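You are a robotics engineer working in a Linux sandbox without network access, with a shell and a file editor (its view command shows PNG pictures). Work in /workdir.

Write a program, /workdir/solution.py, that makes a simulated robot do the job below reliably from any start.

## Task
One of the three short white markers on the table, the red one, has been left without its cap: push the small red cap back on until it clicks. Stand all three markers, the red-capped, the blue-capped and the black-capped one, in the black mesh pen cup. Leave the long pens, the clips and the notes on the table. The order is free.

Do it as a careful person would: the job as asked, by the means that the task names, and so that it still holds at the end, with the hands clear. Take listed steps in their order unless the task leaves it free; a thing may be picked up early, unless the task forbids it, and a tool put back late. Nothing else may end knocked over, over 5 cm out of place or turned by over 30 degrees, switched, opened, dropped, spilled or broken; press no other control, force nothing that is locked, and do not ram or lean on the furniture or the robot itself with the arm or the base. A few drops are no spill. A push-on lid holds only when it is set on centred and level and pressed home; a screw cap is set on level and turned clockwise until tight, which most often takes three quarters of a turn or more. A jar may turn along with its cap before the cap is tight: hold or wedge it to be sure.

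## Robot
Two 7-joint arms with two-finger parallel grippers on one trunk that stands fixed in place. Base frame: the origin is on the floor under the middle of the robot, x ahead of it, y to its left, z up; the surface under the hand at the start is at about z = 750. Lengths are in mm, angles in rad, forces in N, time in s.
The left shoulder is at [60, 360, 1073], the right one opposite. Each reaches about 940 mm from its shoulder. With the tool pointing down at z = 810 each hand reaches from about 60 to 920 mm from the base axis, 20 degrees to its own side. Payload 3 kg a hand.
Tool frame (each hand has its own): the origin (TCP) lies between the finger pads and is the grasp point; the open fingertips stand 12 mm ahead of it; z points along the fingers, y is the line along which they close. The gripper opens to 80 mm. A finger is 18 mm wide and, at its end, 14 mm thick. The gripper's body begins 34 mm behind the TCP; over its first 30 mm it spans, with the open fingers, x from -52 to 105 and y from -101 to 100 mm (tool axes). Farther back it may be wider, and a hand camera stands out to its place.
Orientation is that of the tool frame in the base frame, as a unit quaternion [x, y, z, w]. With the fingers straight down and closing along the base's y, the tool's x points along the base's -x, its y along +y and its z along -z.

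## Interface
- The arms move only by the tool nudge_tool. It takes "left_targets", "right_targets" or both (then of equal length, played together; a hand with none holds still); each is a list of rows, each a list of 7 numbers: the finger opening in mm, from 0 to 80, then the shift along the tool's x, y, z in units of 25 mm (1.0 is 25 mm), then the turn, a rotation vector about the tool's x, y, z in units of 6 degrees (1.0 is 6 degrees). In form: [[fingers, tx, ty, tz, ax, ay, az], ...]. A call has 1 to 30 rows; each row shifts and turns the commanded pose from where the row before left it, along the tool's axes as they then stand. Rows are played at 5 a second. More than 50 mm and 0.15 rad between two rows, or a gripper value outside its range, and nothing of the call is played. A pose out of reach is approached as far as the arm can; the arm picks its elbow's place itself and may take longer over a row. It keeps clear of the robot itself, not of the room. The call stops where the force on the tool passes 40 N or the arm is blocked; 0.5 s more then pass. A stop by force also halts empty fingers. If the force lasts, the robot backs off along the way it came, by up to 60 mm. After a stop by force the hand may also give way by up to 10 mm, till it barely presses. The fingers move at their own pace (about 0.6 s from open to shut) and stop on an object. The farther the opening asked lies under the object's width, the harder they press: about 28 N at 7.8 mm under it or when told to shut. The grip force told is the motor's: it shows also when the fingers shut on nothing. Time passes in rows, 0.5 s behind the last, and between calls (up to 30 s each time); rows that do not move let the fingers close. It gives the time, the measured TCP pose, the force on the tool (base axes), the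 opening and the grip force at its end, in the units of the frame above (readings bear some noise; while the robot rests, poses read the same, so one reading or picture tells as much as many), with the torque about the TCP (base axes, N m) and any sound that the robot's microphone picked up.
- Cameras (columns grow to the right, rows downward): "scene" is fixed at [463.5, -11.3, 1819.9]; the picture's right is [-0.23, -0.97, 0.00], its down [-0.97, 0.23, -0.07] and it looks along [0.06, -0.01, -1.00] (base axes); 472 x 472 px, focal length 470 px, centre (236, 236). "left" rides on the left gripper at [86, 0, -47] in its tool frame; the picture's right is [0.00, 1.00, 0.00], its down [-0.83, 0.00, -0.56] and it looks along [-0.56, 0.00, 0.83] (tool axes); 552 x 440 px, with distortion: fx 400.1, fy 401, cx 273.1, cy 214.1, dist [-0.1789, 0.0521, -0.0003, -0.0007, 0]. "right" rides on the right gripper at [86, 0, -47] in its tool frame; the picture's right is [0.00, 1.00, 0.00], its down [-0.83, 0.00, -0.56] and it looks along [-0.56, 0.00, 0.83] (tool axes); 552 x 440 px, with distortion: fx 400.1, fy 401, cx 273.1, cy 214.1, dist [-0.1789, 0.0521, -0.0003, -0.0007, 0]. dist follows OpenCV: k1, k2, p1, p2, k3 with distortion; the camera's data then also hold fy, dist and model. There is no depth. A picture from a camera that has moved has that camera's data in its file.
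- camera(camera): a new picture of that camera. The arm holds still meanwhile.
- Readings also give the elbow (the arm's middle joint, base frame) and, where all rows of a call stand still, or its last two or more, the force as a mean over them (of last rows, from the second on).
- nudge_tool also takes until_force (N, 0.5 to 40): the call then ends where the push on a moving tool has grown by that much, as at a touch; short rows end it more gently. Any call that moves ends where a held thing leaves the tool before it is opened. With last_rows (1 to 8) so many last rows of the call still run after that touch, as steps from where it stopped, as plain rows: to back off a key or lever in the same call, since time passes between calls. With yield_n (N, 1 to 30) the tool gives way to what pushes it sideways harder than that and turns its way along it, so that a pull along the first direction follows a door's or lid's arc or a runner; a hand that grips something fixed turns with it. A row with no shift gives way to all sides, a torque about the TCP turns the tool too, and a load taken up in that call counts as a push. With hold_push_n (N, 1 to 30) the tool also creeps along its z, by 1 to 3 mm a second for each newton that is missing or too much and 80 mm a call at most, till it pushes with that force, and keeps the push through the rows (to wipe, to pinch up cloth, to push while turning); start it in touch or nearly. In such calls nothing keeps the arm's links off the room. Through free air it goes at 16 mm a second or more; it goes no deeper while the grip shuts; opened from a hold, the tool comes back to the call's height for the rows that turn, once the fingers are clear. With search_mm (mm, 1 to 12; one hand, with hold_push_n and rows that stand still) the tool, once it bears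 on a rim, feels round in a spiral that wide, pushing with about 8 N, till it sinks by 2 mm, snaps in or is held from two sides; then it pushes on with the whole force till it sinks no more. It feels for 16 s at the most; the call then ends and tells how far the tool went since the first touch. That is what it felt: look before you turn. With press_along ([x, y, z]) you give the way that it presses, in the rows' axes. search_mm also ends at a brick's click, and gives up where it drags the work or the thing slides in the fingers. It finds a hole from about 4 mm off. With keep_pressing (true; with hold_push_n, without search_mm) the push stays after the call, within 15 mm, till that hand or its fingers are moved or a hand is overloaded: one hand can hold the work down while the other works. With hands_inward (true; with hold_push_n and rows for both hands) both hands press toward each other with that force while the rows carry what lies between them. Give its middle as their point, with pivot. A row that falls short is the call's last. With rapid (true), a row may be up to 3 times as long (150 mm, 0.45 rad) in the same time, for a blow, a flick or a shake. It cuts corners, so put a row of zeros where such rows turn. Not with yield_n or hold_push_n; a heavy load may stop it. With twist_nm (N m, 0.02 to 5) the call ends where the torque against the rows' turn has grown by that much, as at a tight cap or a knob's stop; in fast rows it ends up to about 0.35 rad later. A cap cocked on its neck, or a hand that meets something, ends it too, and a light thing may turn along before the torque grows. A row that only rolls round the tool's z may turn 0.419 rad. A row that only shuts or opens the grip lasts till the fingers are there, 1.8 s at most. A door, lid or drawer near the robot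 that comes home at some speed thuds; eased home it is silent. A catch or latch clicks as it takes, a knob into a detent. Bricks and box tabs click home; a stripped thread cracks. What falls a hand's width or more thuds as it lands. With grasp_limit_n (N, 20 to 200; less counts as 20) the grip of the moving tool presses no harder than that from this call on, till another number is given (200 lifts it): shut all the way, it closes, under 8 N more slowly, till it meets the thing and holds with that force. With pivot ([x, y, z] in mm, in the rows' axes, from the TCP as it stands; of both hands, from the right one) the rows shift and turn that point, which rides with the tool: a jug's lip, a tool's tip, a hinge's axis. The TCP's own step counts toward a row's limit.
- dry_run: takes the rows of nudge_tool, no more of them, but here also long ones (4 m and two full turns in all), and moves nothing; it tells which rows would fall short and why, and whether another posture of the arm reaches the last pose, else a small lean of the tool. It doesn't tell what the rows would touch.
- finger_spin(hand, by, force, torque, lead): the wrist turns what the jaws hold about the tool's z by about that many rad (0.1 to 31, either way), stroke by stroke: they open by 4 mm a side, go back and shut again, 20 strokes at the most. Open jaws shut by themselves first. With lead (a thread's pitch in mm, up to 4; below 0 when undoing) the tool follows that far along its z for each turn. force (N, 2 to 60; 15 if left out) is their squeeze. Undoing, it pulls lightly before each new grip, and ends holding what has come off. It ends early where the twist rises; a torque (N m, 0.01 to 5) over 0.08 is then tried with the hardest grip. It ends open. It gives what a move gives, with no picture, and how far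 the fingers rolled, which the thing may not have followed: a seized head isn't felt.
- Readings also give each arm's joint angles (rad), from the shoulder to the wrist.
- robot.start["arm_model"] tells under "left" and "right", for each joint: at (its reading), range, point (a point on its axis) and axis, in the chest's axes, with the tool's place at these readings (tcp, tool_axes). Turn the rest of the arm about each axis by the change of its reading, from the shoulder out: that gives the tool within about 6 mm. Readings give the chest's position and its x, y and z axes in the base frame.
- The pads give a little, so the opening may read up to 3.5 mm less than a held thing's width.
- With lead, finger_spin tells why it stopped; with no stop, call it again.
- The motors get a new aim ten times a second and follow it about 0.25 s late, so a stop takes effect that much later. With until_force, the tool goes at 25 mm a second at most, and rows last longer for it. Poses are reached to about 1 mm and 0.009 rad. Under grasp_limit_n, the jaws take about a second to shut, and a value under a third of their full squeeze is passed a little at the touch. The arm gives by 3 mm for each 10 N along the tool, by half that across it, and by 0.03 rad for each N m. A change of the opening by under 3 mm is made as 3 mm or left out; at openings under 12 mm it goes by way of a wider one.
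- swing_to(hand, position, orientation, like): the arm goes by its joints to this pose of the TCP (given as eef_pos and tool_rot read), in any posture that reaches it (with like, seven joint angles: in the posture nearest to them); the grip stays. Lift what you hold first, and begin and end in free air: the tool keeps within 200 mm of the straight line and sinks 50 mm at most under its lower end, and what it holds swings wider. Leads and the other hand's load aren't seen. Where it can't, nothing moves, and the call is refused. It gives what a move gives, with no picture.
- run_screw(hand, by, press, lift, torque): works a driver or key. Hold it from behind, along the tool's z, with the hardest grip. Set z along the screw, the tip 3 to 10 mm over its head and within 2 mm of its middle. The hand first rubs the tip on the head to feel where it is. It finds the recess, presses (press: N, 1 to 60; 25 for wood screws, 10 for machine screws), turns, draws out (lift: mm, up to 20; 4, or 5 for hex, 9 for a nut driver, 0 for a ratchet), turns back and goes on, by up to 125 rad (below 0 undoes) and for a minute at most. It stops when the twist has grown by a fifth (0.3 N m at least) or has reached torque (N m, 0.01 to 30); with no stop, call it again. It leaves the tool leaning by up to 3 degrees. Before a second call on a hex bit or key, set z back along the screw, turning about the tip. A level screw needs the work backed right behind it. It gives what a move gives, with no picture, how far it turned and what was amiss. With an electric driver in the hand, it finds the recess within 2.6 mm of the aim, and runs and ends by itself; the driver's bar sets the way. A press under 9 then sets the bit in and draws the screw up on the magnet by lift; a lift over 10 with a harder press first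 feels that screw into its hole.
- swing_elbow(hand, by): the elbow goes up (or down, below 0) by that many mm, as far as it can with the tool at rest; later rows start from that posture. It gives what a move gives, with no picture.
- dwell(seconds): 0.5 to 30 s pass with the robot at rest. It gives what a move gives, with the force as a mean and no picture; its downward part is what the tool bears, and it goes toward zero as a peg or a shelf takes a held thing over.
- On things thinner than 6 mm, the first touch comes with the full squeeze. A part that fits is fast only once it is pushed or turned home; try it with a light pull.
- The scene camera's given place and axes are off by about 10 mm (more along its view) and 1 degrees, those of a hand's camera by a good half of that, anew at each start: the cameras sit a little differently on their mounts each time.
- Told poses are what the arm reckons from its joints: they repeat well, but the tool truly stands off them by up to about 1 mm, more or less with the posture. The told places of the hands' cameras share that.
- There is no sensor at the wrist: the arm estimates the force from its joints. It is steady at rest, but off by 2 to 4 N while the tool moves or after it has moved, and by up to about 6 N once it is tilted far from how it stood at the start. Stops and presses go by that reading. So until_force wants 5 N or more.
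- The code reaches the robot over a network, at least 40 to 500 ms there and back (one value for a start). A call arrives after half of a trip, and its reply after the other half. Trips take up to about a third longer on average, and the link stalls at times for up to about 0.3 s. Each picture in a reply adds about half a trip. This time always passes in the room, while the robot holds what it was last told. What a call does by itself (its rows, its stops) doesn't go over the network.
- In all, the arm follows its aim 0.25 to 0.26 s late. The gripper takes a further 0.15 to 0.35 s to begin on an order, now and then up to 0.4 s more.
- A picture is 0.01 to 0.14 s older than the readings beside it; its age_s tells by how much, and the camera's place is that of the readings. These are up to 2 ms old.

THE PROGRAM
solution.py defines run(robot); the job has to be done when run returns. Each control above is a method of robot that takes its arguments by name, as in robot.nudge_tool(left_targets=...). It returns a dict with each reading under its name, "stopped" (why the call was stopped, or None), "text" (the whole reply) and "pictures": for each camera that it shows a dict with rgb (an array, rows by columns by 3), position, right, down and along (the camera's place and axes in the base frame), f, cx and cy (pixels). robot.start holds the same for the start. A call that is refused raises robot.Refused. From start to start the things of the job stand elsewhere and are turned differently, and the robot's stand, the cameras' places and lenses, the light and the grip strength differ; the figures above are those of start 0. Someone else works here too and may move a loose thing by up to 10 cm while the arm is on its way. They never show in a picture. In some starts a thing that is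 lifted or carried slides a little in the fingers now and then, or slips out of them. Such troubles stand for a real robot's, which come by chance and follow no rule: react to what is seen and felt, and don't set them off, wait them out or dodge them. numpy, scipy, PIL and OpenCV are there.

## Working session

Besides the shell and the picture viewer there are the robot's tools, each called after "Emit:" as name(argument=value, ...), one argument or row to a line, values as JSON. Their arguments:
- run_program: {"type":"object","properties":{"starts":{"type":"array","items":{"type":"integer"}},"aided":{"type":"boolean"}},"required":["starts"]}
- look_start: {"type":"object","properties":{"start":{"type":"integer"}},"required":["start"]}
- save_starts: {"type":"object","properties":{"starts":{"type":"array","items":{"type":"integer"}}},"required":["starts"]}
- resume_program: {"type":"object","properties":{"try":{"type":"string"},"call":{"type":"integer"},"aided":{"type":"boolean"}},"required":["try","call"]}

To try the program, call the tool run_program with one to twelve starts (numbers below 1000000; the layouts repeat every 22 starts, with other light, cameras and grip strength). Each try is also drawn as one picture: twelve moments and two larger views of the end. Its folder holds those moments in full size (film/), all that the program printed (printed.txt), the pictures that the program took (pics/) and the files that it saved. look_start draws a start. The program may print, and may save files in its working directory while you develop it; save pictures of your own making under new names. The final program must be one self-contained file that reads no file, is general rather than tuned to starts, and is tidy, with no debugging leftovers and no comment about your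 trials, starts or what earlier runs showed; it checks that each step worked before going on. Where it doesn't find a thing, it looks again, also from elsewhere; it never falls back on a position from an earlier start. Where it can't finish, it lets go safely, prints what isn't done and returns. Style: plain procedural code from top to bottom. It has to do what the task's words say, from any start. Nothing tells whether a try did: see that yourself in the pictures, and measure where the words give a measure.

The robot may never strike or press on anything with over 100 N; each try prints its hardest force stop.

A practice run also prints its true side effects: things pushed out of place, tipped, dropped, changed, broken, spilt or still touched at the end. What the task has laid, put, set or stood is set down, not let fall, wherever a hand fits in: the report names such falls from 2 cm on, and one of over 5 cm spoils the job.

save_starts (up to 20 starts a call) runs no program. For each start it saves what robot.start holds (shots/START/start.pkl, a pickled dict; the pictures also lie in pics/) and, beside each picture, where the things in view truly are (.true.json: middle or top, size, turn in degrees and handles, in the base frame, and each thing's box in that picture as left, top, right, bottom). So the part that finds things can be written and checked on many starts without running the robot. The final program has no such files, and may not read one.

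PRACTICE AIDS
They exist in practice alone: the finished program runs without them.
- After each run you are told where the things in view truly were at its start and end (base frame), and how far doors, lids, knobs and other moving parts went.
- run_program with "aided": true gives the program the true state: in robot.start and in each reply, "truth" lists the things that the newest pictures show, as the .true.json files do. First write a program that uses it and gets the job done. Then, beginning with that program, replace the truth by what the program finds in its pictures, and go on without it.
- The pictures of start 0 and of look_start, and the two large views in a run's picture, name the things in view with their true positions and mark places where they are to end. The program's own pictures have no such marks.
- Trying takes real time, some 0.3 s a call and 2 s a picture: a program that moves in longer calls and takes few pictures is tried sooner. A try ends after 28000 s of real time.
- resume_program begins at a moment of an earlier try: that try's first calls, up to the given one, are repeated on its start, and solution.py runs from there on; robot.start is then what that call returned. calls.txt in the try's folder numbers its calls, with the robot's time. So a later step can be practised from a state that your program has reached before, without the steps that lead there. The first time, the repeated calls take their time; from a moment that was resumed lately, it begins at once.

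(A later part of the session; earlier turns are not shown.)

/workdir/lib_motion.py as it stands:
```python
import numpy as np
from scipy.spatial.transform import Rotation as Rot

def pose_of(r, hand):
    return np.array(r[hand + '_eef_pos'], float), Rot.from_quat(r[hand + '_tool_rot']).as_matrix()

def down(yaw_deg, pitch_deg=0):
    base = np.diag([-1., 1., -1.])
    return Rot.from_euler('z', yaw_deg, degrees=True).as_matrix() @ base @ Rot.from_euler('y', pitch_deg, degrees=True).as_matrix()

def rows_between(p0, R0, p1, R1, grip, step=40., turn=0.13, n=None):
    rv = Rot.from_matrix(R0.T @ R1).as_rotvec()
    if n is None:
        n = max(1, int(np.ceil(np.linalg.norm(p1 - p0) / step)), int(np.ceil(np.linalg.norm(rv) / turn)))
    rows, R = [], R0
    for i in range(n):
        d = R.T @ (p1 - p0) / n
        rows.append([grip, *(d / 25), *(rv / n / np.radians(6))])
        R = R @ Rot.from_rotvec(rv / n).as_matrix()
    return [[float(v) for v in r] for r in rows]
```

Emit:
run_program(
  starts=[0],
  aided=true,
)

```text
start 0: the program ran to its end; ended at 33 s after 25 calls; force stops 0; side effects: none; picture: runs/002_start0/film.png
truly, at the start (base frame, mm): red marker middle [809.0, -156.0, 755.0], turned 15.0 degrees; pen cup middle [752.0, 140.0, 799.0], turned -77.0 degrees; blue marker middle [469.0, -135.0, 755.0], turned 0.0 degrees; black marker middle [543.0, 129.0, 755.0], turned -30.0 degrees; black pen button middle [689.0, -180.0, 767.0], slid to -0.0 (shut 0.0, open 7.0); gel pen middle [638.0, -242.0, 755.0], turned 113.0 degrees; medium pink clip jaw middle [654.0, -215.0, 756.0], turned to -0.0 degrees (shut 0.0, open 36.0); medium binder clip middle [653.0, -216.0, 753.0], turned 58.0 degrees; upper medium pink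 clip handle middle [666.0, -196.0, 754.0], turned to -0.0 degrees (shut 0.0, open 163.0); black pen button middle [572.0, -272.0, 756.0], slid to -0.0 (shut 0.0, open 7.0); memo note middle [607.0, -257.0, 750.0], its own corners [[588.0, -307.0, 750.0], [657.0, -276.0, 750.0], [627.0, -207.0, 750.0], [557.0, -237.0, 750.0]], 100% lying open; black pen refill middle [700.0, -218.0, 756.0], slid to -0.0 (shut 0.0, open 7.0); lower medium pink clip handle middle [666.0, -196.0, 752.0], turned to -0.0 degrees (shut 0.0, open 163.0); pen cap middle [632.0, -161.0, 755.0], turned 82.0 degrees; black pen refill middle [686.0, -181.0, 755.0], slid to -0.0 (shut 0.0, open 7.0); memo note middle [643.0, -183.0, 751.0], its own corners [[678.0, -142.0, 751.0], [603.0, -148.0, 751.0], [609.0, -223.0, 756.0], [684.0, -218.0, 750.0]], 100% lying open
truly, at the end (base frame, mm): red marker middle [809.0, -156.0, 755.0], turned 15.0 degrees; pen cup middle [752.0, 140.0, 799.0], turned -77.0 degrees; blue marker middle [469.0, -135.0, 755.0], turned 0.0 degrees; black marker middle [543.0, 129.0, 755.0], turned -30.0 degrees; clear pen button middle [782.0, -116.0, 756.0], slid to -0.0 (shut 0.0, open 7.0); black pen button middle [791.0, -91.0, 756.0], slid to -0.0 (shut 0.0, open 7.0); memo note middle [746.0, -148.0, 750.0], its own corners [[735.0, -95.0, 750.0], [693.0, -159.0, 750.0], [757.0, -200.0, 751.0], [799.0, -137.0, 750.0]], 100% lying open; upper medium pink clip handle middle [752.0, -199.0, 754.0], turned to -0.0 degrees (shut 0.0, open 163.0); lower medium pink clip handle middle [752.0, -199.0, 752.0], turned to -0.0 degrees (shut 0.0, open 163.0); medium pink clip jaw middle [759.0, -221.0, 756.0], turned to -0.0 degrees (shut 0.0, open 36.0); medium binder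 clip middle [759.0, -222.0, 753.0], turned 106.0 degrees; memo note middle [769.0, -243.0, 751.0], its own corners [[718.0, -226.0, 750.0], [752.0, -294.0, 750.0], [818.0, -260.0, 759.0], [786.0, -192.0, 750.0]], 100% lying open; gel pen middle [736.0, -225.0, 756.0], turned 47.0 degrees; gel pen middle [715.0, -88.0, 755.0], turned 69.0 degrees; capped pen middle [688.0, -170.0, 755.0], turned 82.0 degrees; upper medium green clip handle middle [701.0, -124.0, 754.0], turned to -0.0 degrees (shut 0.0, open 163.0)
truly, parts that move: black pen button slides from 0 (shut) to 7 (open) mm: -0 at the start, -0 to -0 on the way, -0 at the end; medium pink clip jaw turns from 0 (shut) to 36 (open) degrees: -0 at the start, -0 to -0 on the way, -0 at the end; upper medium pink clip handle turns from 0 (shut) to 163 (open) degrees: -0 at the start, -0 to -0 on the way, -0 at the end; black pen refill slides from 0 (shut) to 7 (open) mm: -0 at the start, -0 to -0 on the way, -0 at the end; lower medium pink clip handle turns from 0 (shut) to 163 (open) degrees: -0 at the start, -0 to -0 on the way, -0 at the end; small pink clip jaw turns from 0 (shut) to 36 (open) degrees: -0 at the start, -0 to -0 on the way, -0 at the end; upper small pink clip handle turns from 0 (shut) to 165 (open) degrees: -0 at the start, -0 to -0 on the way, -0 at the end; lower small pink clip handle turns from 0 (shut) to 165 (open) degrees: -0 at the start, -0 to -0 on the way, -0 at the end
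.0, 750.0], 'corners': [[684.0, -94.0, 750.0], [632.0, -39.0, 750.0], [577.0, -91.0, 750.0], [629.0, -146.0, 750.0]], 'top_z': 751.0, 'own_corners': [[684.0, -94.0, 750.0], [632.0, -39.0, 750.0], [577.0, -91.0, 750.0], [629.0, -146.0, 750.0]], 'lies_open': 1.0}, {'name': 'clear pen refill', 'centre': [652.0, -66.0, 755.0], 'moves': 'slides', 'axis': [-0.93, 0.36, 0.0], 'now': -0.0, 'shut_open': [0.0, 7.0]}, {'name': 'black pen refill', 'centre': [660.0, -43.0, 756.0], 'moves': 'slides', 'axis': [-0.94, 0.34, 0.0], 'now': -0.0, 'shut_open': [0.0, 7.0]}, {'name': 'memo note', 'centre': [596.0, -155.0, 750.0], 'corners': [[639.0, -123.0, 750.0], [564.0, -111.0, 750.0], [553.0, -186.0, 750.0], [628.0, -198.0, 750.0]], 'top_z': 750.0, 'own_corners': [[628.0, -198.0, 750.0], [639.0, -123.0, 750.0], [564.0, -111.0, 750.0], [553.0, -186.0, 750.0]], 'lies_open': 1.0}, {'name': 'gel pen', 'centre': [645.0, -122.0, 761.0], 'size': [15.0, 11.0, 135.0], 'yaw': -145.0, 'tilt': 85, 'foot_top_z': [747.0, 774.0]}]
right [510, -31, 830] -> [510.2 -31.4 830.1] [ 0.    0.   -0.11] None [] 3.8
['stopped', 'text', 'taken', 'truth', 'pictures']
right [510, -31, 800] -> [510.8 -31.2 800.3] [0. 0. 0.] None [] 5.3
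['stopped', 'text', 'taken', 'truth', 'pictures']
right [550, -31, 830] -> [550.2 -31.1 829.2] [0.36 0.02 0.02] None [] 7.5
['stopped', 'text', 'taken', 'truth', 'pictures']
right [469, -135, 830] -> [ 468.7 -135.2  830.7] [ 0.16 -0.    0.32] None [] 11.2
['stopped', 'text', 'taken', 'truth', 'pictures']
right [469, -135, 820] -> [ 468.1 -135.   820.3] [-0.34  0.   -0.46] None [] 15.0
['stopped', 'text', 'taken', 'truth', 'pictures']
right [809, -156, 900] -> [ 809.4 -155.5  900. ] [ 0.11  0.   -0.11] None [] 18.0
['stopped', 'text', 'taken', 'truth', 'pictures']
right [809, -156, 820] -> [ 808.8 -156.3  820.5] [-0.13  0.1   0.17] None [] 19.8
['stopped', 'text', 'taken', 'truth', 'pictures']
right [809, -156, 820] -> [ 808.8 -156.   820.3] [ 0.11 -0.23 -0.05] None [] 23.6
['stopped', 'text', 'taken', 'truth', 'pictures']
left [543, 129, 830] -> [543.  129.5 830. ] [ 0.08 -0.14 -0.13] None [] 26.4
['stopped', 'text', 'taken', 'truth', 'pictures']
left [543, 129, 950] -> [542.2 128.8 949.3] [ 0.   -0.11  0.23] None [] 28.6
left [752, 140, 950] -> [752.8 140.  950.9] [-0.11  0.11  0.  ] None [] 30.7
['stopped', 'text', 'taken', 'truth', 'pictures']
left [790, 140, 950] -> [789.5 139.3 950.4] [-0.14  0.02 -0.08] None [] 32.9
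['stopped', 'text', 'taken', 'truth', 'pictures']
```

```bash
cd /workdir; ls runs/002_start0 runs/002_start0/pics; head -c 1500 runs/002_start0/printed.txt; cat runs/002_start0/calls.txt | cut -c1-150 | head -8; python3 -c "
import cv2,glob,numpy as np
fs=sorted(glob.glob('runs/002_start0/pics/*.png'))
fs=[f for f in fs if not f.split('/')[-1].startswith('000')]
print(fs)
ims=[cv2.imread(f) for f in fs]
cv2.imwrite('tmp/a.png',np.vstack([np.hstack(ims[0:3]),np.hstack(ims[3:6])]))
cv2.imwrite('tmp/b.png',np.vstack([np.hstack(ims[6:9]),np.hstack(ims[9:12])]))
"
```

```text
runs/002_start0:
calls.txt
film
film.png
pics
printed.txt
solution.py

runs/002_start0/pics:
000_left.json
000_left.png
000_right.json
000_right.png
000_scene.json
000_scene.png
002_right.json
002_right.png
004_right.json
004_right.png
007_right.json
007_right.png
009_right.json
009_right.png
012_right.json
012_right.png
014_right.json
014_right.png
017_right.json
017_right.png
019_right.json
019_right.png
022_right.json
022_right.png
024_left.json
024_left.png
028_left.json
028_left.png
030_left.json
030_left.png
right [510, -31, 900] -> [509.2 -30.3 900.1] [-0.11  0.11 -0.11] None [] 2.3
time: 2.3
left_eef_pos: [613.8, 248.9, 1108.1]
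left_tool_rot: [0.0, 1.0, 0.001, 0.0]
left_contact_force: [-1.9, -0.2, -0.3]
left_wrist_torque: [0.03, -0.19, -0.08]
left_grip_width: 80.0
left_finger_force: 0.0
left_joint angles: [0.136, 0.026, 0.063, 1.939, -0.003, 1.176, 0.199]
left_elbow: [149.0, 342.8, 1387.0]
right_eef_pos: [509.2, -30.3, 900.1]
right_tool_rot: [0.001, 1.0, -0.001, 0.001]
right_contact_force: [-1.4, -1.1, 1.1]
right_wrist_torque: [0.01, -0.23, 0.04]
right_grip_width: 80.0
right_finger_force: 0.1
right_joint angles: [0.391, 0.283, 0.244, 2.19, -0.112, 0.681, 0.712]
right_elbow: [204.9, -279.1, 1353.9]
right joints allow a turn about the tool's z of: [1.396, -4.887]
chest position: [-0.1, -0.3, 1073.0]
chest axes: [[1.0, 0.0, 0.0001], [0.0, 1.0, 0.0002], [-0.0001, -0.0002, 1.0]]
['stopped', 'text', 'taken', 'truth', 'pictures']
taken
[{'name': 'red marker', 'centre': [809.0, -156.0, 755.0], 'size': [10.0, 10.0, 91.0], 'yaw': 15.0, 'tilt': 90, 'foot_top_z': [748.0, 762.0]}, {'name': 'pen cup', 'centre': [752.0, 140.0, 799.0], 'size': [90.0, 90.0, 97.0], 'yaw': -77.0, 'tilt': 0, 'foot_top_z': [750.0, 847.0]}, {'name': 'blue marker', 'centre': [469.0, -135.0, 755.0], 'size': [10.0, 10.0, 91.0], 'yaw': 0.0, 'tilt': 90, 'foot_top_z': [749.0, 761.0]}, {'name': 'black marker', 'centre': [543.0, 129.0, 755.0], 'size': [10.0, 10.0, 91.0], 'yaw': -30.0, 'tilt': 90, 'foot_top_z': [749.0, 761.01 2.3 s nudge_tool
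2 2.5 s camera
3 3.8 s nudge_tool
4 4.2 s camera
5 5.3 s nudge_tool
6 5.6 s camera
7 7.5 s nudge_tool
8 7.7 s camera
['runs/002_start0/pics/002_right.png', 'runs/002_start0/pics/004_right.png', 'runs/002_start0/pics/007_right.png', 'runs/002_start0/pics/009_right.png', 'runs/002_start0/pics/012_right.png', 'runs/002_start0/pics/014_right.png', 'runs/002_start0/pics/017_right.png', 'runs/002_start0/pics/019_right.png', 'runs/002_start0/pics/022_right.png', 'runs/002_start0/pics/024_left.png', 'runs/002_start0/pics/028_left.png', 'runs/002_start0/pics/030_left.png']
```

View /workdir/tmp/a.png

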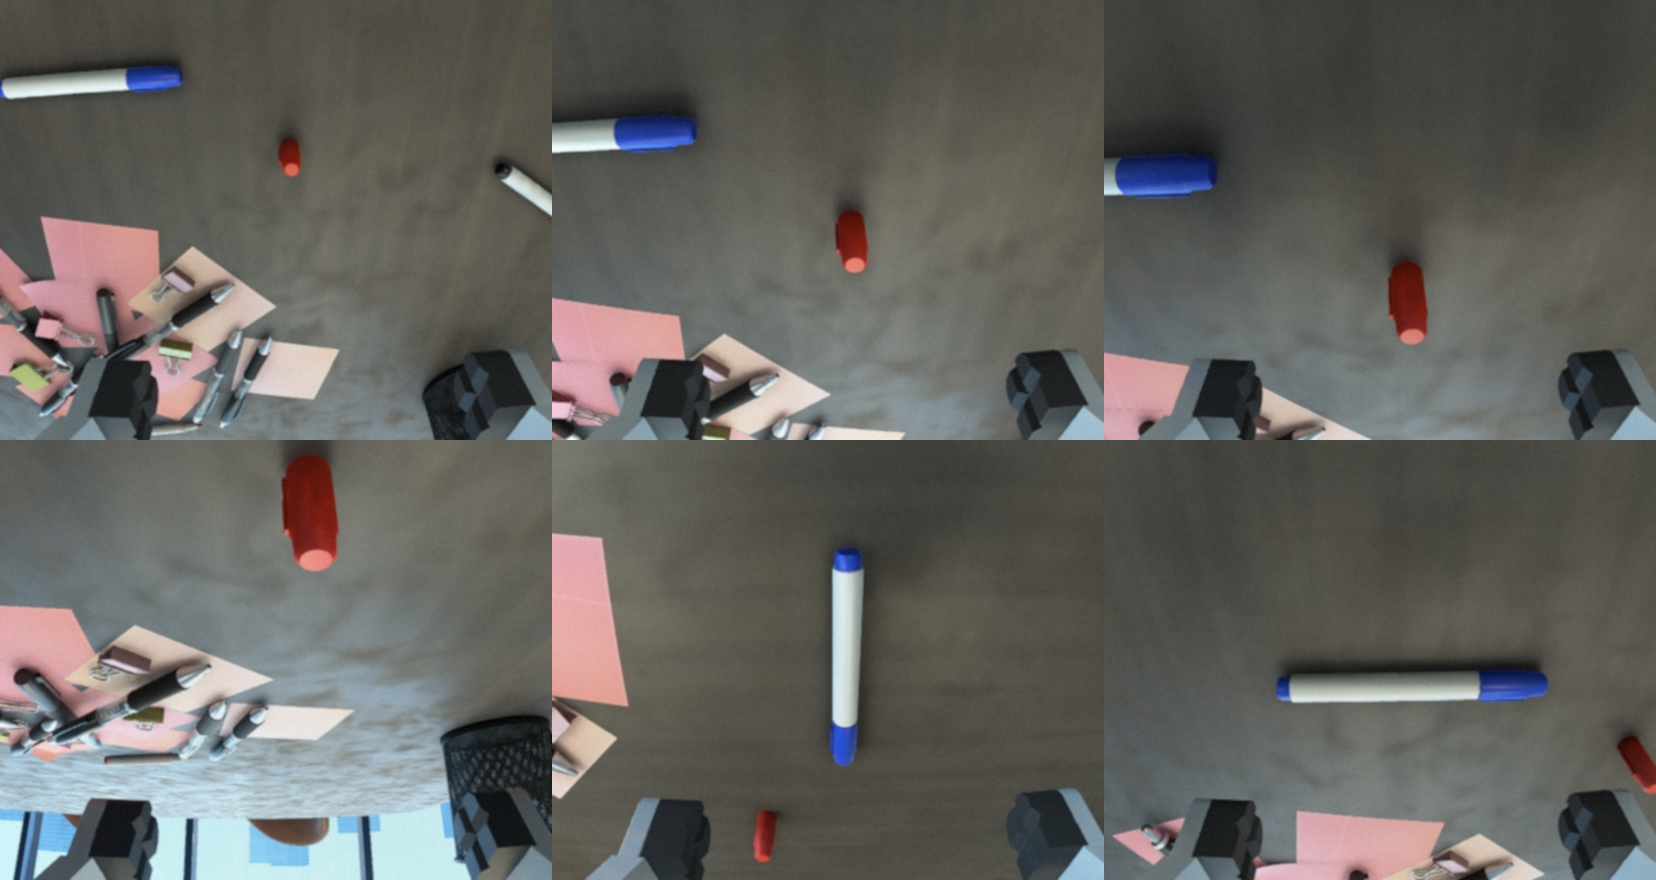

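View /workdir/tmp/b.png

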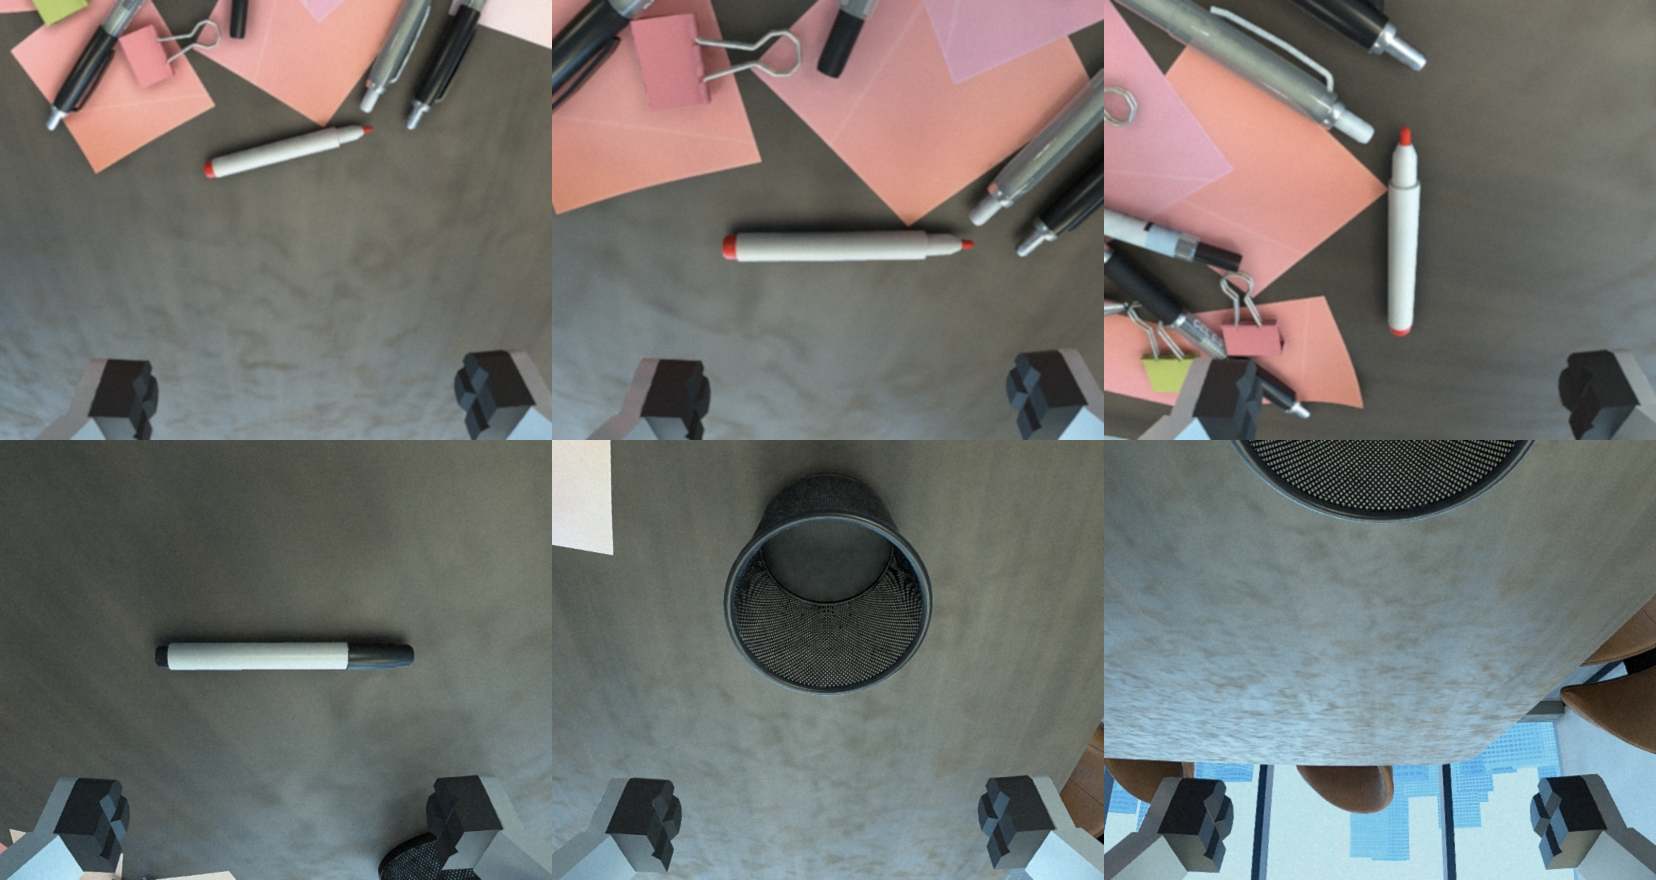

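```bash
cd /workdir; ls runs/002_start0/film; python3 -c "
import cv2
im=cv2.imread('runs/002_start0/film.png'); print(im.shape)
import glob
print(cv2.imread(sorted(glob.glob('runs/002_start0/film/*'))[0]).shape)"
```

```text
00_0s.png
01_5s.png
02_5s.png
03_11s.png
04_11s.png
05_18s.png
06_18s.png
07_24s.png
08_24s.png
09_29s.png
10_29s.png
11_33s.png
(1000, 1280, 3)
(400, 640, 3)
```

View /workdir/runs/002_start0/film.png

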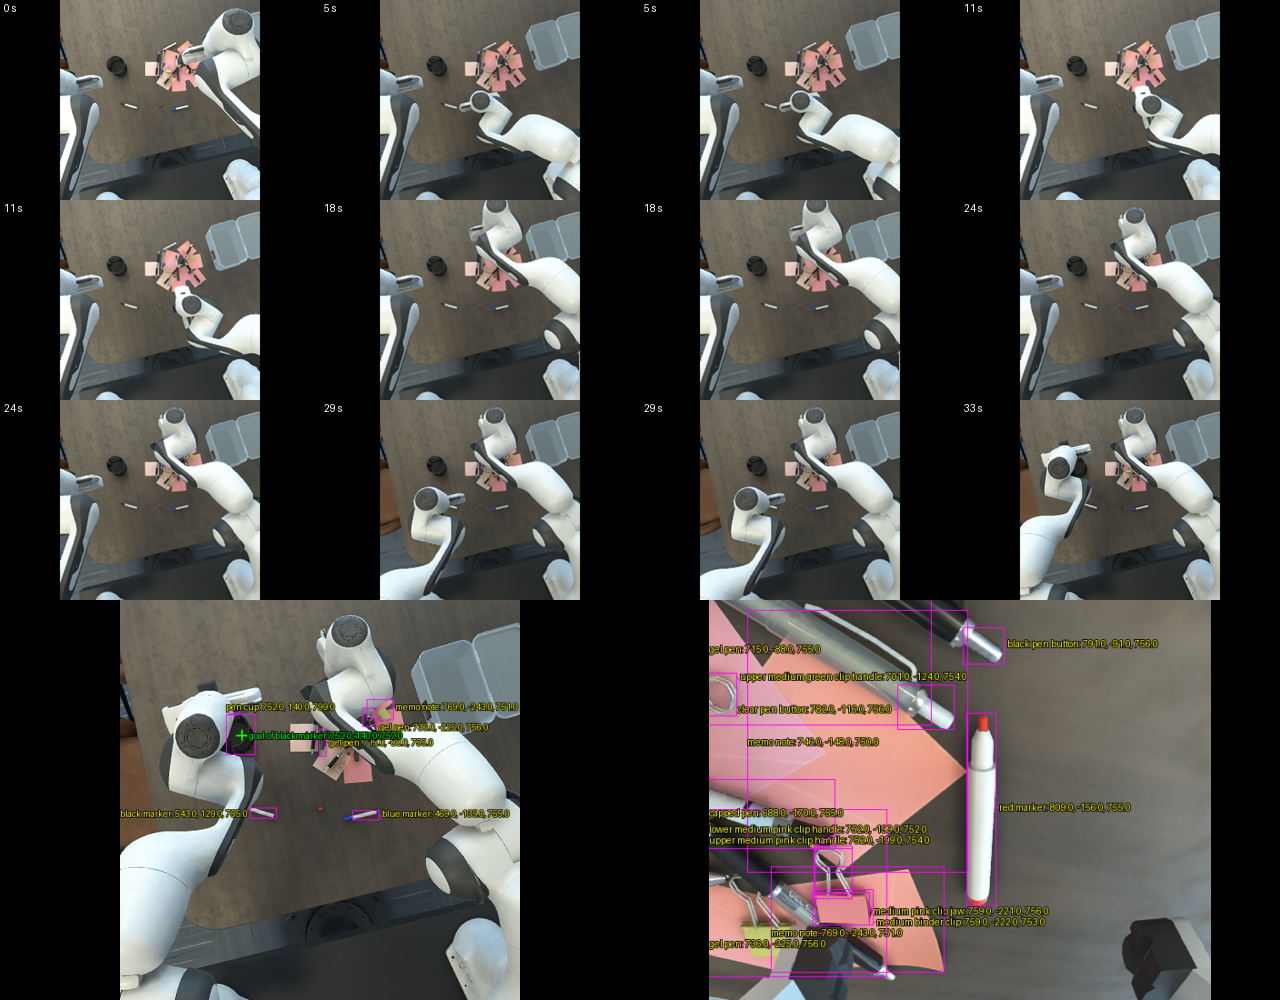

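```bash
cd /workdir; cat > kin.py <<'EOF'
import numpy as np, pickle
from scipy.spatial.transform import Rotation as Rot
S=pickle.load(open('shots/0/start.pkl','rb'))
AM=S['arm_model']; CH=np.array([0,0,1073.])
def fk(h,q):
    m=AM[h]; R=np.eye(3); t=np.zeros(3); P=[];A=[]
    for i in range(7):
        p=np.array(m['point'][i]); a=np.array(m['axis'][i]); a=a/np.linalg.norm(a)
        P.append(R@p+t+CH); A.append(R@a)
        Ri=Rot.from_rotvec(a*(q[i]-m['at'][i])).as_matrix()
        t=t+R@(p-Ri@p); R=R@Ri
    return R@np.array(m['tcp'])+t+CH, R@np.array(m['tool_axes']).T, np.array(P), np.array(A)
def ik(h,p,R,q0=None,it=150):
    m=AM[h]; lo,hi=np.array(m['range']).T; q=np.array(m['at'] if q0 is None else q0,float); qr=np.array([0,0.2,0,1.8,0,1.2,-0.7])
    for k in range(it):
        x,Rx,P,A=fk(h,q)
        e=np.r_[(p-x)/300,Rot.from_matrix(R@Rx.T).as_rotvec()]
        J=np.vstack([np.cross(A,x-P).T/300,A.T])
        n=np.linalg.norm(e); e=e*min(1,0.2/max(n,1e-9))
        Ji=J.T@np.linalg.inv(J@J.T+1e-4*np.eye(6))
        g=-(q-(lo+hi)/2)/((hi-lo)/2); g=g**3
        q=np.clip(q+Ji@e+0.1*(np.eye(7)-Ji@J)@g*(k<it-10),lo,hi)
    return q,n,np.minimum(q-lo,hi-q)
EOF
python3 -c "
import pickle,numpy as np
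from scipy.spatial.transform import Rotation as Rot
for s in range(0,20,3):
    d=pickle.load(open(f'shots/{s}/start.pkl','rb'))
    for h in ['left','right']:
        p=d['pictures'][h]; R=Rot.from_quat(d[h+'_tool_rot']).as_matrix()
        print(s,h,(R.T@(p['position']-d[h+'_eef_pos'])).round(1),(R.T@p['along']).round(3),p['f'],p['cx'],p['cy'],p['dist'][:2],p['rgb'].shape, d[h+'_tool_rot'], d['pictures']['scene']['f'])
"
cat > tmp/srch.py <<'EOF'
import sys; sys.path.insert(0,'.')
from kin import *
np.set_printoptions(precision=2,suppress=True,linewidth=200)
res=[]
for az in [70,90,110,130]:
  for el in [35,50,65]:
    for roll in [-40,0,40]:
        m=np.array([np.cos(np.radians(el))*np.cos(np.radians(az)),np.cos(np.radians(el))*np.sin(np.radians(az)),np.sin(np.radians(el))])
        z=np.array([0,0,-1.]); z-=m*(m@z); z/=np.linalg.norm(z); z=Rot.from_rotvec(m*np.radians(roll)).apply(z)
        RA=np.c_[m,np.cross(z,m),z]; pA=np.array([530,-40,830.])
        qa,ea,ma=ik('right',pA,RA,it=80)
        out=f'{az} {el} {roll} A {qa} {ea:.3f} {ma.min():.2f}'
        for sg in [1,-1]:
            x=sg*RA[:,1]; RB=np.c_[x,np.cross(-m,x),-m]
            qb,eb,mb=ik('left',pA+90*m,RB,it=80)
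            out+=f' | B{sg} {eb:.3f} {mb.min():.2f} q7 {qb[6]:.2f}'
        print(out)
EOF
python3 tmp/srch.py
```

```text
0 left [ 85.1   0.4 -47.3] [-0.563  0.001  0.826] 400.1 273.1 214.1 [-0.1789  0.0521] (440, 552, 3) [0.0, 1.0, 0.0, 0.0] 470.0
0 right [ 85.8  -0.5 -48.4] [-0.564  0.001  0.826] 400.1 273.1 214.1 [-0.1789  0.0521] (440, 552, 3) [0.001, 1.0, 0.0, 0.0] 470.0
3 left [ 85.4  -0.7 -47.6] [-0.561  0.001  0.828] 400.1 273.1 214.1 [-0.1789  0.0521] (440, 552, 3) [-0.001, 1.0, 0.0, 0.0] 464.5
3 right [ 86.   -0.4 -48.3] [-0.562  0.002  0.827] 400.1 273.1 214.1 [-0.1789  0.0521] (440, 552, 3) [0.001, 1.0, 0.0, 0.0] 464.5
6 left [ 86.7   0.2 -47.3] [-0.563  0.001  0.827] 400.1 273.1 214.1 [-0.1789  0.0521] (440, 552, 3) [0.0, 1.0, 0.0, 0.0] 430.1
6 right [ 85.5   0.2 -48.2] [-0.562  0.001  0.827] 400.1 273.1 214.1 [-0.1789  0.0521] (440, 552, 3) [0.0, 1.0, 0.0, 0.0] 430.1
9 left [ 86.5  -0.9 -47.4] [-0.561  0.     0.828] 400.1 273.1 214.1 [-0.1789  0.0521] (440, 552, 3) [0.001, 1.0, 0.0, 0.0] 577.8
9 right [ 86.2   0.6 -48.5] [-0.561 -0.001  0.828] 400.1 273.1 214.1 [-0.1789  0.0521] (440, 552, 3) [0.0, 1.0, 0.0, 0.0] 577.8
12 left [ 86.4   0.5 -47.2] [-0.563 -0.     0.827] 400.1 273.1 214.1 [-0.1789  0.0521] (440, 552, 3) [0.0, 1.0, 0.0, -0.001] 477.2
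12 right [ 85.1   0.4 -48.4] [-0.561 -0.001  0.828] 400.1 273.1 214.1 [-0.1789  0.0521] (440, 552, 3) [0.0, 1.0, 0.0, 0.001] 477.2
15 left [ 84.7   0.1 -47.5] [-0.561  0.     0.828] 400.1 273.1 214.1 [-0.1789  0.0521] (440, 552, 3) [0.001, 1.0, 0.0, 0.001] 439.5
15 right [ 85.9  -0.4 -48.1] [-0.563  0.     0.827] 400.1 273.1 214.1 [-0.1789  0.0521] (440, 552, 3) [0.0, 1.0, 0.0, 0.0] 439.5
18 left [ 86.3   0.4 -47.5] [-0.562 -0.     0.827] 400.1 273.1 214.1 [-0.1789  0.0521] (440, 552, 3) [0.0, 1.0, 0.0, 0.0] 369.4
18 right [ 85.2   0.3 -48. ] [-0.563 -0.     0.827] 400.1 273.1 214.1 [-0.1789  0.0521] (440, 552, 3) [0.0, 1.0, 0.0, -0.001] 369.4
70 35 -40 A [ 1.93  1.15 -1.09  2.16  2.71  0.27  0.93] 0.000 0.16 | B1 0.000 0.46 q7 1.61 | B-1 0.000 1.02 q7 -1.47
70 35 0 A [0.33 0.45 0.31 2.21 1.59 0.22 0.97] 0.000 0.79 | B1 0.179 0.00 q7 2.08 | B-1 0.000 1.02 q7 -0.78
70 35 40 A [ 0.43  0.61 -0.07  1.93  1.01  1.17  1.37] 0.000 0.71 | B1 0.000 0.46 q7 -3.19 | B-1 0.000 1.02 q7 -0.08
70 50 -40 A [ 1.44  0.59 -0.74  2.3   2.86  0.58 -0.16] 0.525 0.00 | B1 0.000 0.27 q7 1.81 | B-1 0.000 0.98 q7 -1.23
70 50 0 A [0.18 0.46 0.37 2.23 2.01 0.45 0.47] 0.000 0.81 | B1 0.324 0.00 q7 2.08 | B-1 0.000 0.98 q7 -0.53
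70 50 40 A [0.23 0.63 0.11 1.97 1.12 1.16 1.1 ] 0.000 0.98 | B1 0.000 0.75 q7 -2.90 | B-1 0.000 0.98 q7 0.15
70 65 -40 A [-0.52  0.86  0.99  2.44  2.86  1.05 -1.03] 0.366 0.00 | B1 0.000 0.06 q7 2.02 | B-1 0.000 0.97 q7 -0.88
70 65 0 A [-0.01  0.52  0.45  2.28  2.13  0.73  0.22] 0.000 0.73 | B1 0.472 0.00 q7 2.08 | B-1 0.000 0.97 q7 -0.19
70 65 40 A [0.08 0.69 0.23 1.98 1.21 1.23 0.83] 0.000 1.04 | B1 0.000 0.96 q7 -2.53 | B-1 0.000 0.98 q7 0.48
90 35 -40 A [ 1.56  0.67 -0.86  2.25  2.82  0.48  0.06] 0.000 0.05 | B1 0.000 0.51 q7 1.56 | B-1 0.000 0.80 q7 -1.58
90 35 0 A [0.37 0.44 0.18 2.21 1.23 0.47 0.98] 0.000 0.83 | B1 0.184 0.00 q7 2.08 | B-1 0.000 0.80 q7 -0.88
90 35 40 A [ 0.51  0.72 -0.15  1.72  0.8   1.42  1.28] 0.000 0.80 | B1 0.000 0.32 q7 -3.32 | B-1 0.000 0.80 q7 -0.18
90 50 -40 A [ 0.65  0.42 -0.07  2.32  2.86  0.66 -0.35] 0.038 0.00 | B1 0.000 0.16 q7 1.91 | B-1 0.000 0.81 q7 -1.19
90 50 0 A [0.12 0.49 0.36 2.2  1.48 0.62 0.65] 0.000 0.84 | B1 0.497 0.00 q7 2.08 | B-1 0.000 0.81 q7 -0.49
90 50 40 A [ 0.34  0.75 -0.01  1.74  0.88  1.44  1.07] 0.000 0.98 | B1 0.000 0.73 q7 -2.92 | B-1 0.000 0.81 q7 0.21
90 65 -40 A [ 0.07  0.5   0.42  2.37  2.77  0.89 -0.37] 0.000 0.09 | B1 0.081 0.00 q7 2.08 | B-1 0.000 0.83 q7 -0.62
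90 65 0 A [-0.04  0.57  0.42  2.19  1.6   0.84  0.45] 0.000 0.84 | B1 0.000 0.81 q7 -2.83 | B-1 0.000 0.84 q7 0.06
90 65 40 A [0.2  0.81 0.1  1.72 0.96 1.51 0.86] 0.000 0.92 | B1 0.000 0.82 q7 -2.30 | B-1 0.000 0.84 q7 0.72
110 35 -40 A [ 0.57  0.42  0.01  2.24  2.48  0.47 -0.38] 0.000 0.38 | B1 0.000 0.70 q7 1.35 | B-1 0.000 0.69 q7 -1.75
110 35 0 A [0.38 0.48 0.11 2.13 0.95 0.7  0.9 ] 0.000 0.91 | B1 0.000 0.05 q7 -1.85 | B-1 0.000 0.69 q7 -1.06
110 35 40 A [ 0.55  0.83 -0.16  1.5   0.6   1.62  1.15] 0.000 0.89 | B1 0.000 0.24 q7 -3.41 | B-1 0.000 0.69 q7 -0.37
110 50 -40 A [ 0.18  0.46  0.32  2.28  2.34  0.65 -0.28] 0.000 0.52 | B1 0.000 0.16 q7 1.91 | B-1 0.000 0.75 q7 -1.23
110 50 0 A [0.18 0.54 0.23 2.09 1.11 0.87 0.71] 0.000 0.95 | B1 0.023 0.00 q7 -3.65 | B-1 0.000 0.75 q7 -0.53
110 50 40 A [ 0.41  0.88 -0.05  1.47  0.68  1.69  0.99] 0.000 0.84 | B1 0.000 0.67 q7 -2.97 | B-1 0.000 0.75 q7 0.17
110 65 -40 A [-0.06  0.55  0.48  2.3   2.22  0.84 -0.17] 0.000 0.65 | B1 0.370 0.00 q7 2.08 | B-1 0.000 0.73 q7 -0.26
110 65 0 A [0.06 0.64 0.28 2.04 1.2  1.08 0.57] 0.000 1.00 | B1 0.000 0.70 q7 -2.44 | B-1 0.000 0.74 q7 0.40
110 65 40 A [0.3  0.97 0.04 1.4  0.75 1.79 0.84] 0.000 0.76 | B1 0.000 0.72 q7 -1.92 | B-1 0.000 0.75 q7 1.02
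130 35 -40 A [ 0.13  0.47  0.4   2.23  1.9   0.49 -0.25] 0.000 0.81 | B1 0.000 0.14 q7 -0.66 | B-1 0.000 0.13 q7 -1.96
130 35 0 A [0.38 0.53 0.09 2.   0.72 0.91 0.79] 0.000 1.04 | B1 0.000 0.17 q7 -0.06 | B-1 0.000 0.12 q7 -1.29
130 35 40 A [ 0.57  0.93 -0.13  1.3   0.38  1.78  1.  ] 0.000 0.80 | B1 0.357 0.00 q7 -1.22 | B-1 0.000 0.12 q7 -0.60
130 50 -40 A [-0.01  0.53  0.45  2.23  1.76  0.7  -0.07] 0.000 0.81 | B1 0.000 0.74 q7 -0.85 | B-1 0.000 0.71 q7 -1.26
130 50 0 A [0.25 0.62 0.14 1.91 0.83 1.13 0.68] 0.000 1.10 | B1 0.000 0.12 q7 -1.16 | B-1 0.000 0.67 q7 -0.63
130 50 40 A [ 0.46  1.03 -0.04  1.18  0.46  1.91  0.88] 0.000 0.70 | B1 0.000 0.18 q7 -1.31 | B-1 0.000 0.65 q7 0.04
130 65 -40 A [-0.1   0.61  0.46  2.2   1.68  0.91  0.06] 0.000 0.83 | B1 0.000 0.67 q7 -2.10 | B-1 0.000 0.65 q7 0.37
130 65 0 A [0.16 0.74 0.17 1.81 0.92 1.35 0.61] 0.000 0.99 | B1 0.000 0.64 q7 -1.67 | B-1 0.000 0.68 q7 0.87
130 65 40 A [0.36 1.16 0.05 1.02 0.53 2.07 0.79] 0.000 0.57 | B1 0.000 0.64 q7 -1.11 | B-1 0.000 0.70 q7 1.38
```

```bash
cd /workdir; cat > explore2.py <<'EOF'
np.set_printoptions(precision=2, suppress=True, linewidth=200)
def run(robot):
    st = {'r': robot.start}
    grip = {'left': 80, 'right': 80}
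    def rep(tag, hand):
        r = st['r']
        extra = [l for l in r['text'].split('\n') if not l.startswith(('left', 'right', 'chest', 'time'))]
        print(tag, hand, r[hand + '_eef_pos'], 'F', r[hand + '_contact_force'], 'w', r[hand + '_grip_width'], r[hand + '_finger_force'], 'q', np.array(r[hand + '_joint angles']), r['stopped'], extra)
    def go(hand, p, R, g=None, step=40., **kw):
        if g is not None: grip[hand] = g
        p0, R0 = pose_of(st['r'], hand)
        rows = rows_between(p0, R0, np.array(p, float), R, grip[hand], step=step)
        for i in range(0, len(rows), 30):
            st['r'] = robot.nudge_tool(**{hand + '_targets': rows[i:i+30]}, **kw)
        rep(f'go {np.array(p)}', hand)
    def rows(hand, rr, **kw):
        st['r'] = robot.nudge_tool(**{hand + '_targets': [[grip[hand], *r] for r in rr]}, **kw)
        rep('rows', hand)
    def shot(hand):
        r = robot.camera(camera=hand)
        print('  cam', hand, r['pictures'][hand]['position'], [(t['name'], t['centre'], t.get('yaw'), t.get('tilt')) for t in r['truth'] if 'marker' in t['name']])
    c = np.array([809, -156, 755.]); d = np.array([-np.sin(np.radians(15)), np.cos(np.radians(15)), 0])
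    g = c - d * (45.5 - 15)
    go('right', [g[0], g[1], 900], down(-75), 24)
    go('right', [g[0], g[1], 775], down(-75), 24); shot('right')
    rows('right', [[0, 0, 0.06, 0, 0, 0]] * 14, until_force=5)
    shot('right')
    rows('right', [[0, 0, -0.06, 0, 0, 0]])
    grip['right'] = 0; rows('right', [[0] * 6]); shot('right')
    rows('right', [[0, 0, -1, 0, 0, 0]] * 3); shot('right')
    go('left', [510, -31, 900], down(-30), 30)
    go('left', [510, -31, 800], down(-30), 30); shot('left')
    go('left', [510, -31, 772], down(-30), 30); shot('left')
    grip['left'] = 0; rows('left', [[0] * 6]); shot('left')
    rows('left', [[0, 0, -1, 0, 0, 0]] * 3); shot('left')
    el = np.radians(50)
    m = np.array([0, np.cos(el), np.sin(el)]); z = np.array([0, np.sin(el), -np.cos(el)])
    RA = np.c_[m, np.cross(z, m), z]; pA = np.array([500, -40, 840.])
    x = -RA[:, 1]; RB = np.c_[x, np.cross(-m, x), -m]
    go('left', pA + 180 * m + 7 * z, RB)
    go('right', pA, RA); shot('right'); shot('left')
    go('left', pA + 110 * m + 7 * z, RB); shot('right'); shot('left'); shot('scene')
EOF
cat lib_motion.py explore2.py > solution.py
```

```text
(no output)
```

Emit:
run_program(
  starts=[0],
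  aided=true,
)

```text
start 0: the program ran to its end; ended at 31 s after 27 calls; force stops 0; side effects: red marker is still touched; red marker/cap is still touched; picture: runs/003_start0/film.png
truly, at the start (base frame, mm): red marker middle [809.0, -156.0, 755.0], turned 15.0 degrees; pen cup middle [752.0, 140.0, 799.0], turned -77.0 degrees; blue marker middle [469.0, -135.0, 755.0], turned 0.0 degrees; black marker middle [543.0, 129.0, 755.0], turned -30.0 degrees; black pen button middle [689.0, -180.0, 767.0], slid to -0.0 (shut 0.0, open 7.0); gel pen middle [638.0, -242.0, 755.0], turned 113.0 degrees; medium pink clip jaw middle [654.0, -215.0, 756.0], turned to -0.0 degrees (shut 0.0, open 36.0); medium binder clip middle [653.0, -216.0, 753.0], turned 58.0 degrees; upper medium pink clip handle middle [666.0, -196.0, 754.0], turned to -0.0 degrees (shut 0.0, open 163.0); black pen button middle [572.0, -272.0, 756.0], slid to -0.0 (shut 0.0, open 7.0); memo note middle [607.0, -257.0, 750.0], its own corners [[588.0, -307.0, 750.0], [657.0, -276.0, 750.0], [627.0, -207.0, 750.0], [557.0, -237.0, 750.0]], 100% lying open; black pen refill middle [700.0, -218.0, 756.0], slid to -0.0 (shut 0.0, open 7.0); lower medium pink clip handle middle [666.0, -196.0, 752.0], turned to -0.0 degrees (shut 0.0, open 163.0); pen cap middle [632.0, -161.0, 755.0], turned 82.0 degrees; black pen refill middle [686.0, -181.0, 755.0], slid to -0.0 (shut 0.0, open 7.0); memo note middle [643.0, -183.0, 751.0], its own corners [[678.0, -142.0, 751.0], [603.0, -148.0, 751.0], [609.0, -223.0, 756.0], [684.0, -218.0, 750.0]], 100% lying open
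truly, at the end (base frame, mm): red marker middle [501.0, -10.0, 854.0], turned -21.0 degrees; pen cup middle [752.0, 140.0, 799.0], turned -77.0 degrees; blue marker middle [469.0, -135.0, 755.0], turned 0.0 degrees; black marker middle [543.0, 129.0, 755.0], turned -30.0 degrees; marker cap middle [499.0, 31.0, 913.0], turned -34.0 degrees; marker cap middle [470.0, -95.0, 755.0], turned 0.0 degrees; black pen refill middle [607.0, -67.0, 754.0], slid to -0.0 (shut 0.0, open 7.0); small pink clip jaw middle [604.0, -104.0, 755.0], turned to -0.0 degrees (shut 0.0, open 36.0); small binder clip middle [604.0, -104.0, 753.0], turned -50.0 degrees; upper small pink clip handle middle [615.0, -117.0, 754.0], turned to -0.0 degrees (shut 0.0, open 165.0); lower small pink clip handle middle [615.0, -117.0, 752.0], turned to -0.0 degrees (shut 0.0, open 165.0); memo note middle [630.0, -92.0, 750.0], its own corners [[684.0, -94.0, 750.0], [632.0, -39.0, 750.0], [577.0, -91.0, 750.0], [629.0, -146.0, 750.0]], 100% lying open; memo note middle [596.0, -155.0, 750.0], its own corners [[628.0, -198.0, 750.0], [639.0, -123.0, 750.0], [564.0, -111.0, 750.0], [553.0, -186.0, 750.0]], 100% lying open; clear pen refill middle [652.0, -66.0, 755.0], slid to -0.0 (shut 0.0, open 7.0); black pen refill middle [660.0, -43.0, 756.0], slid to -0.0 (shut 0.0, open 7.0); gel pen middle [645.0, -122.0, 761.0], turned -145.0 degrees
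truly, parts that move: black pen button slides from 0 (shut) to 7 (open) mm: -0 at the start, -0 to -0 on the way, -0 at the end; medium pink clip jaw turns from 0 (shut) to 36 (open) degrees: -0 at the start, -0 to -0 on the way, -0 at the end; upper medium pink clip handle turns from 0 (shut) to 163 (open) degrees: -0 at the start, -0 to -0 on the way, -0 at the end; black pen refill slides from 0 (shut) to 7 (open) mm: -0 at the start, -0 to -0 on the way, -0 at the end; lower medium pink clip handle turns from 0 (shut) to 163 (open) degrees: -0 at the start, -0 to -0 on the way, -0 at the end; clear pen button slides from 0 (shut) to 7 (open) mm: -0 at the start, -0 to -0 on the way, -0 at the end; upper large green clip handle turns from 0 (shut) to 162 (open) degrees: -0 at the start, -0 to -0 on the way, -0 at the end; lower large green clip handle turns from 0 (shut) to 162 (open) degrees: -0 at the start, -0 to -0 on the way, -0 at the end
.0, -156.0, 830.0], 15.0, 90), ('blue marker', [469.0, -135.0, 755.0], 0.0, 90), ('black marker', [543.0, 129.0, 755.0], -30.0, 90), ('marker cap', [510.0, -31.0, 763.0], -90.0, 0), ('marker cap', [470.0, -95.0, 755.0], 0.0, 90)]
rows left [510.3, -30.8, 845.7] F [-0.1, 0.0, -0.4] w 10.0 28.0 q [ 0.47  0.49  0.25  2.04 -0.2   0.63  0.33] None []
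  cam left [436.1  12.1 894.5] [('red marker', [809.0, -156.0, 830.0], 15.0, 90), ('blue marker', [469.0, -135.0, 755.0], 0.0, 90), ('black marker', [543.0, 129.0, 755.0], -30.0, 90), ('marker cap', [510.0, -31.0, 839.0], -90.0, 0), ('marker cap', [470.0, -95.0, 755.0], 0.0, 90)]
go [500.    81.06 973.39] left [500.0, 81.3, 974.3] F [-1.3, -2.2, -2.0] w 9.8 28.0 q [-0.14  0.    0.58  2.42  1.1   0.71 -0.42] None []
go [500. -40. 840.] right [500.7, -38.8, 839.2] F [-1.3, 2.1, 2.7] w 8.8 28.2 q [-0.21  0.51  0.73  2.29  1.44  0.46  0.63] None []
  cam right [501.2 -20.5 936.7] [('red marker', [501.0, -11.0, 854.0], -21.0, 44), ('blue marker', [469.0, -135.0, 755.0], 0.0, 90), ('black marker', [543.0, 129.0, 755.0], -30.0, 90), ('marker cap', [499.0, 75.0, 968.0], -35.0, 40), ('marker cap', [470.0, -95.0, 755.0], 0.0, 90), ('marker cap', [563.0, 163.0, 755.0], -30.0, 90)]
  cam left [ 415.2  112.7 1010.1] [('red marker', [501.0, -11.0, 854.0], -21.0, 44), ('blue marker', [469.0, -135.0, 755.0], 0.0, 90), ('black marker', [543.0, 129.0, 755.0], -30.0, 90), ('marker cap', [500.0, 75.0, 968.0], -35.0, 40), ('marker cap', [470.0, -95.0, 755.0], 0.0, 90)]
go [500.    36.07 919.77] left [499.7, 36.1, 919.2] F [-1.0, 0.4, -2.6] w 9.8 28.1 q [-0.06  0.21  0.63  2.36  1.16  0.51 -0.48] None []
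  cam right [501.2 -20.2 936.8] [('red marker', [501.0, -10.0, 854.0], -21.0, 44), ('blue marker', [469.0, -135.0, 755.0], 0.0, 90), ('black marker', [543.0, 129.0, 755.0], -30.0, 90), ('marker cap', [500.0, 31.0, 913.0], -35.0, 40), ('marker cap', [470.0, -95.0, 755.0], 0.0, 90)]
  cam left [414.6  67.6 955.1] [('red marker', [501.0, -10.0, 854.0], -21.0, 44), ('blue marker', [469.0, -135.0, 755.0], 0.0, 90), ('black marker', [543.0, 129.0, 755.0], -30.0, 90), ('marker cap', [499.0, 31.0, 913.0], -34.0, 40), ('marker cap', [470.0, -95.0, 755.0], 0.0, 90)]
  cam scene [ 463.5  -11.3 1819.9] [('red marker', [501.0, -10.0, 854.0], -21.0, 44), ('blue marker', [469.0, -135.0, 755.0], 0.0, 90), ('black marker', [543.0, 129.0, 755.0], -30.0, 90), ('marker cap', [499.0, 31.0, 913.0], -34.0, 40), ('marker cap', [470.0, -95.0, 755.0], 0.0, 90)]
```

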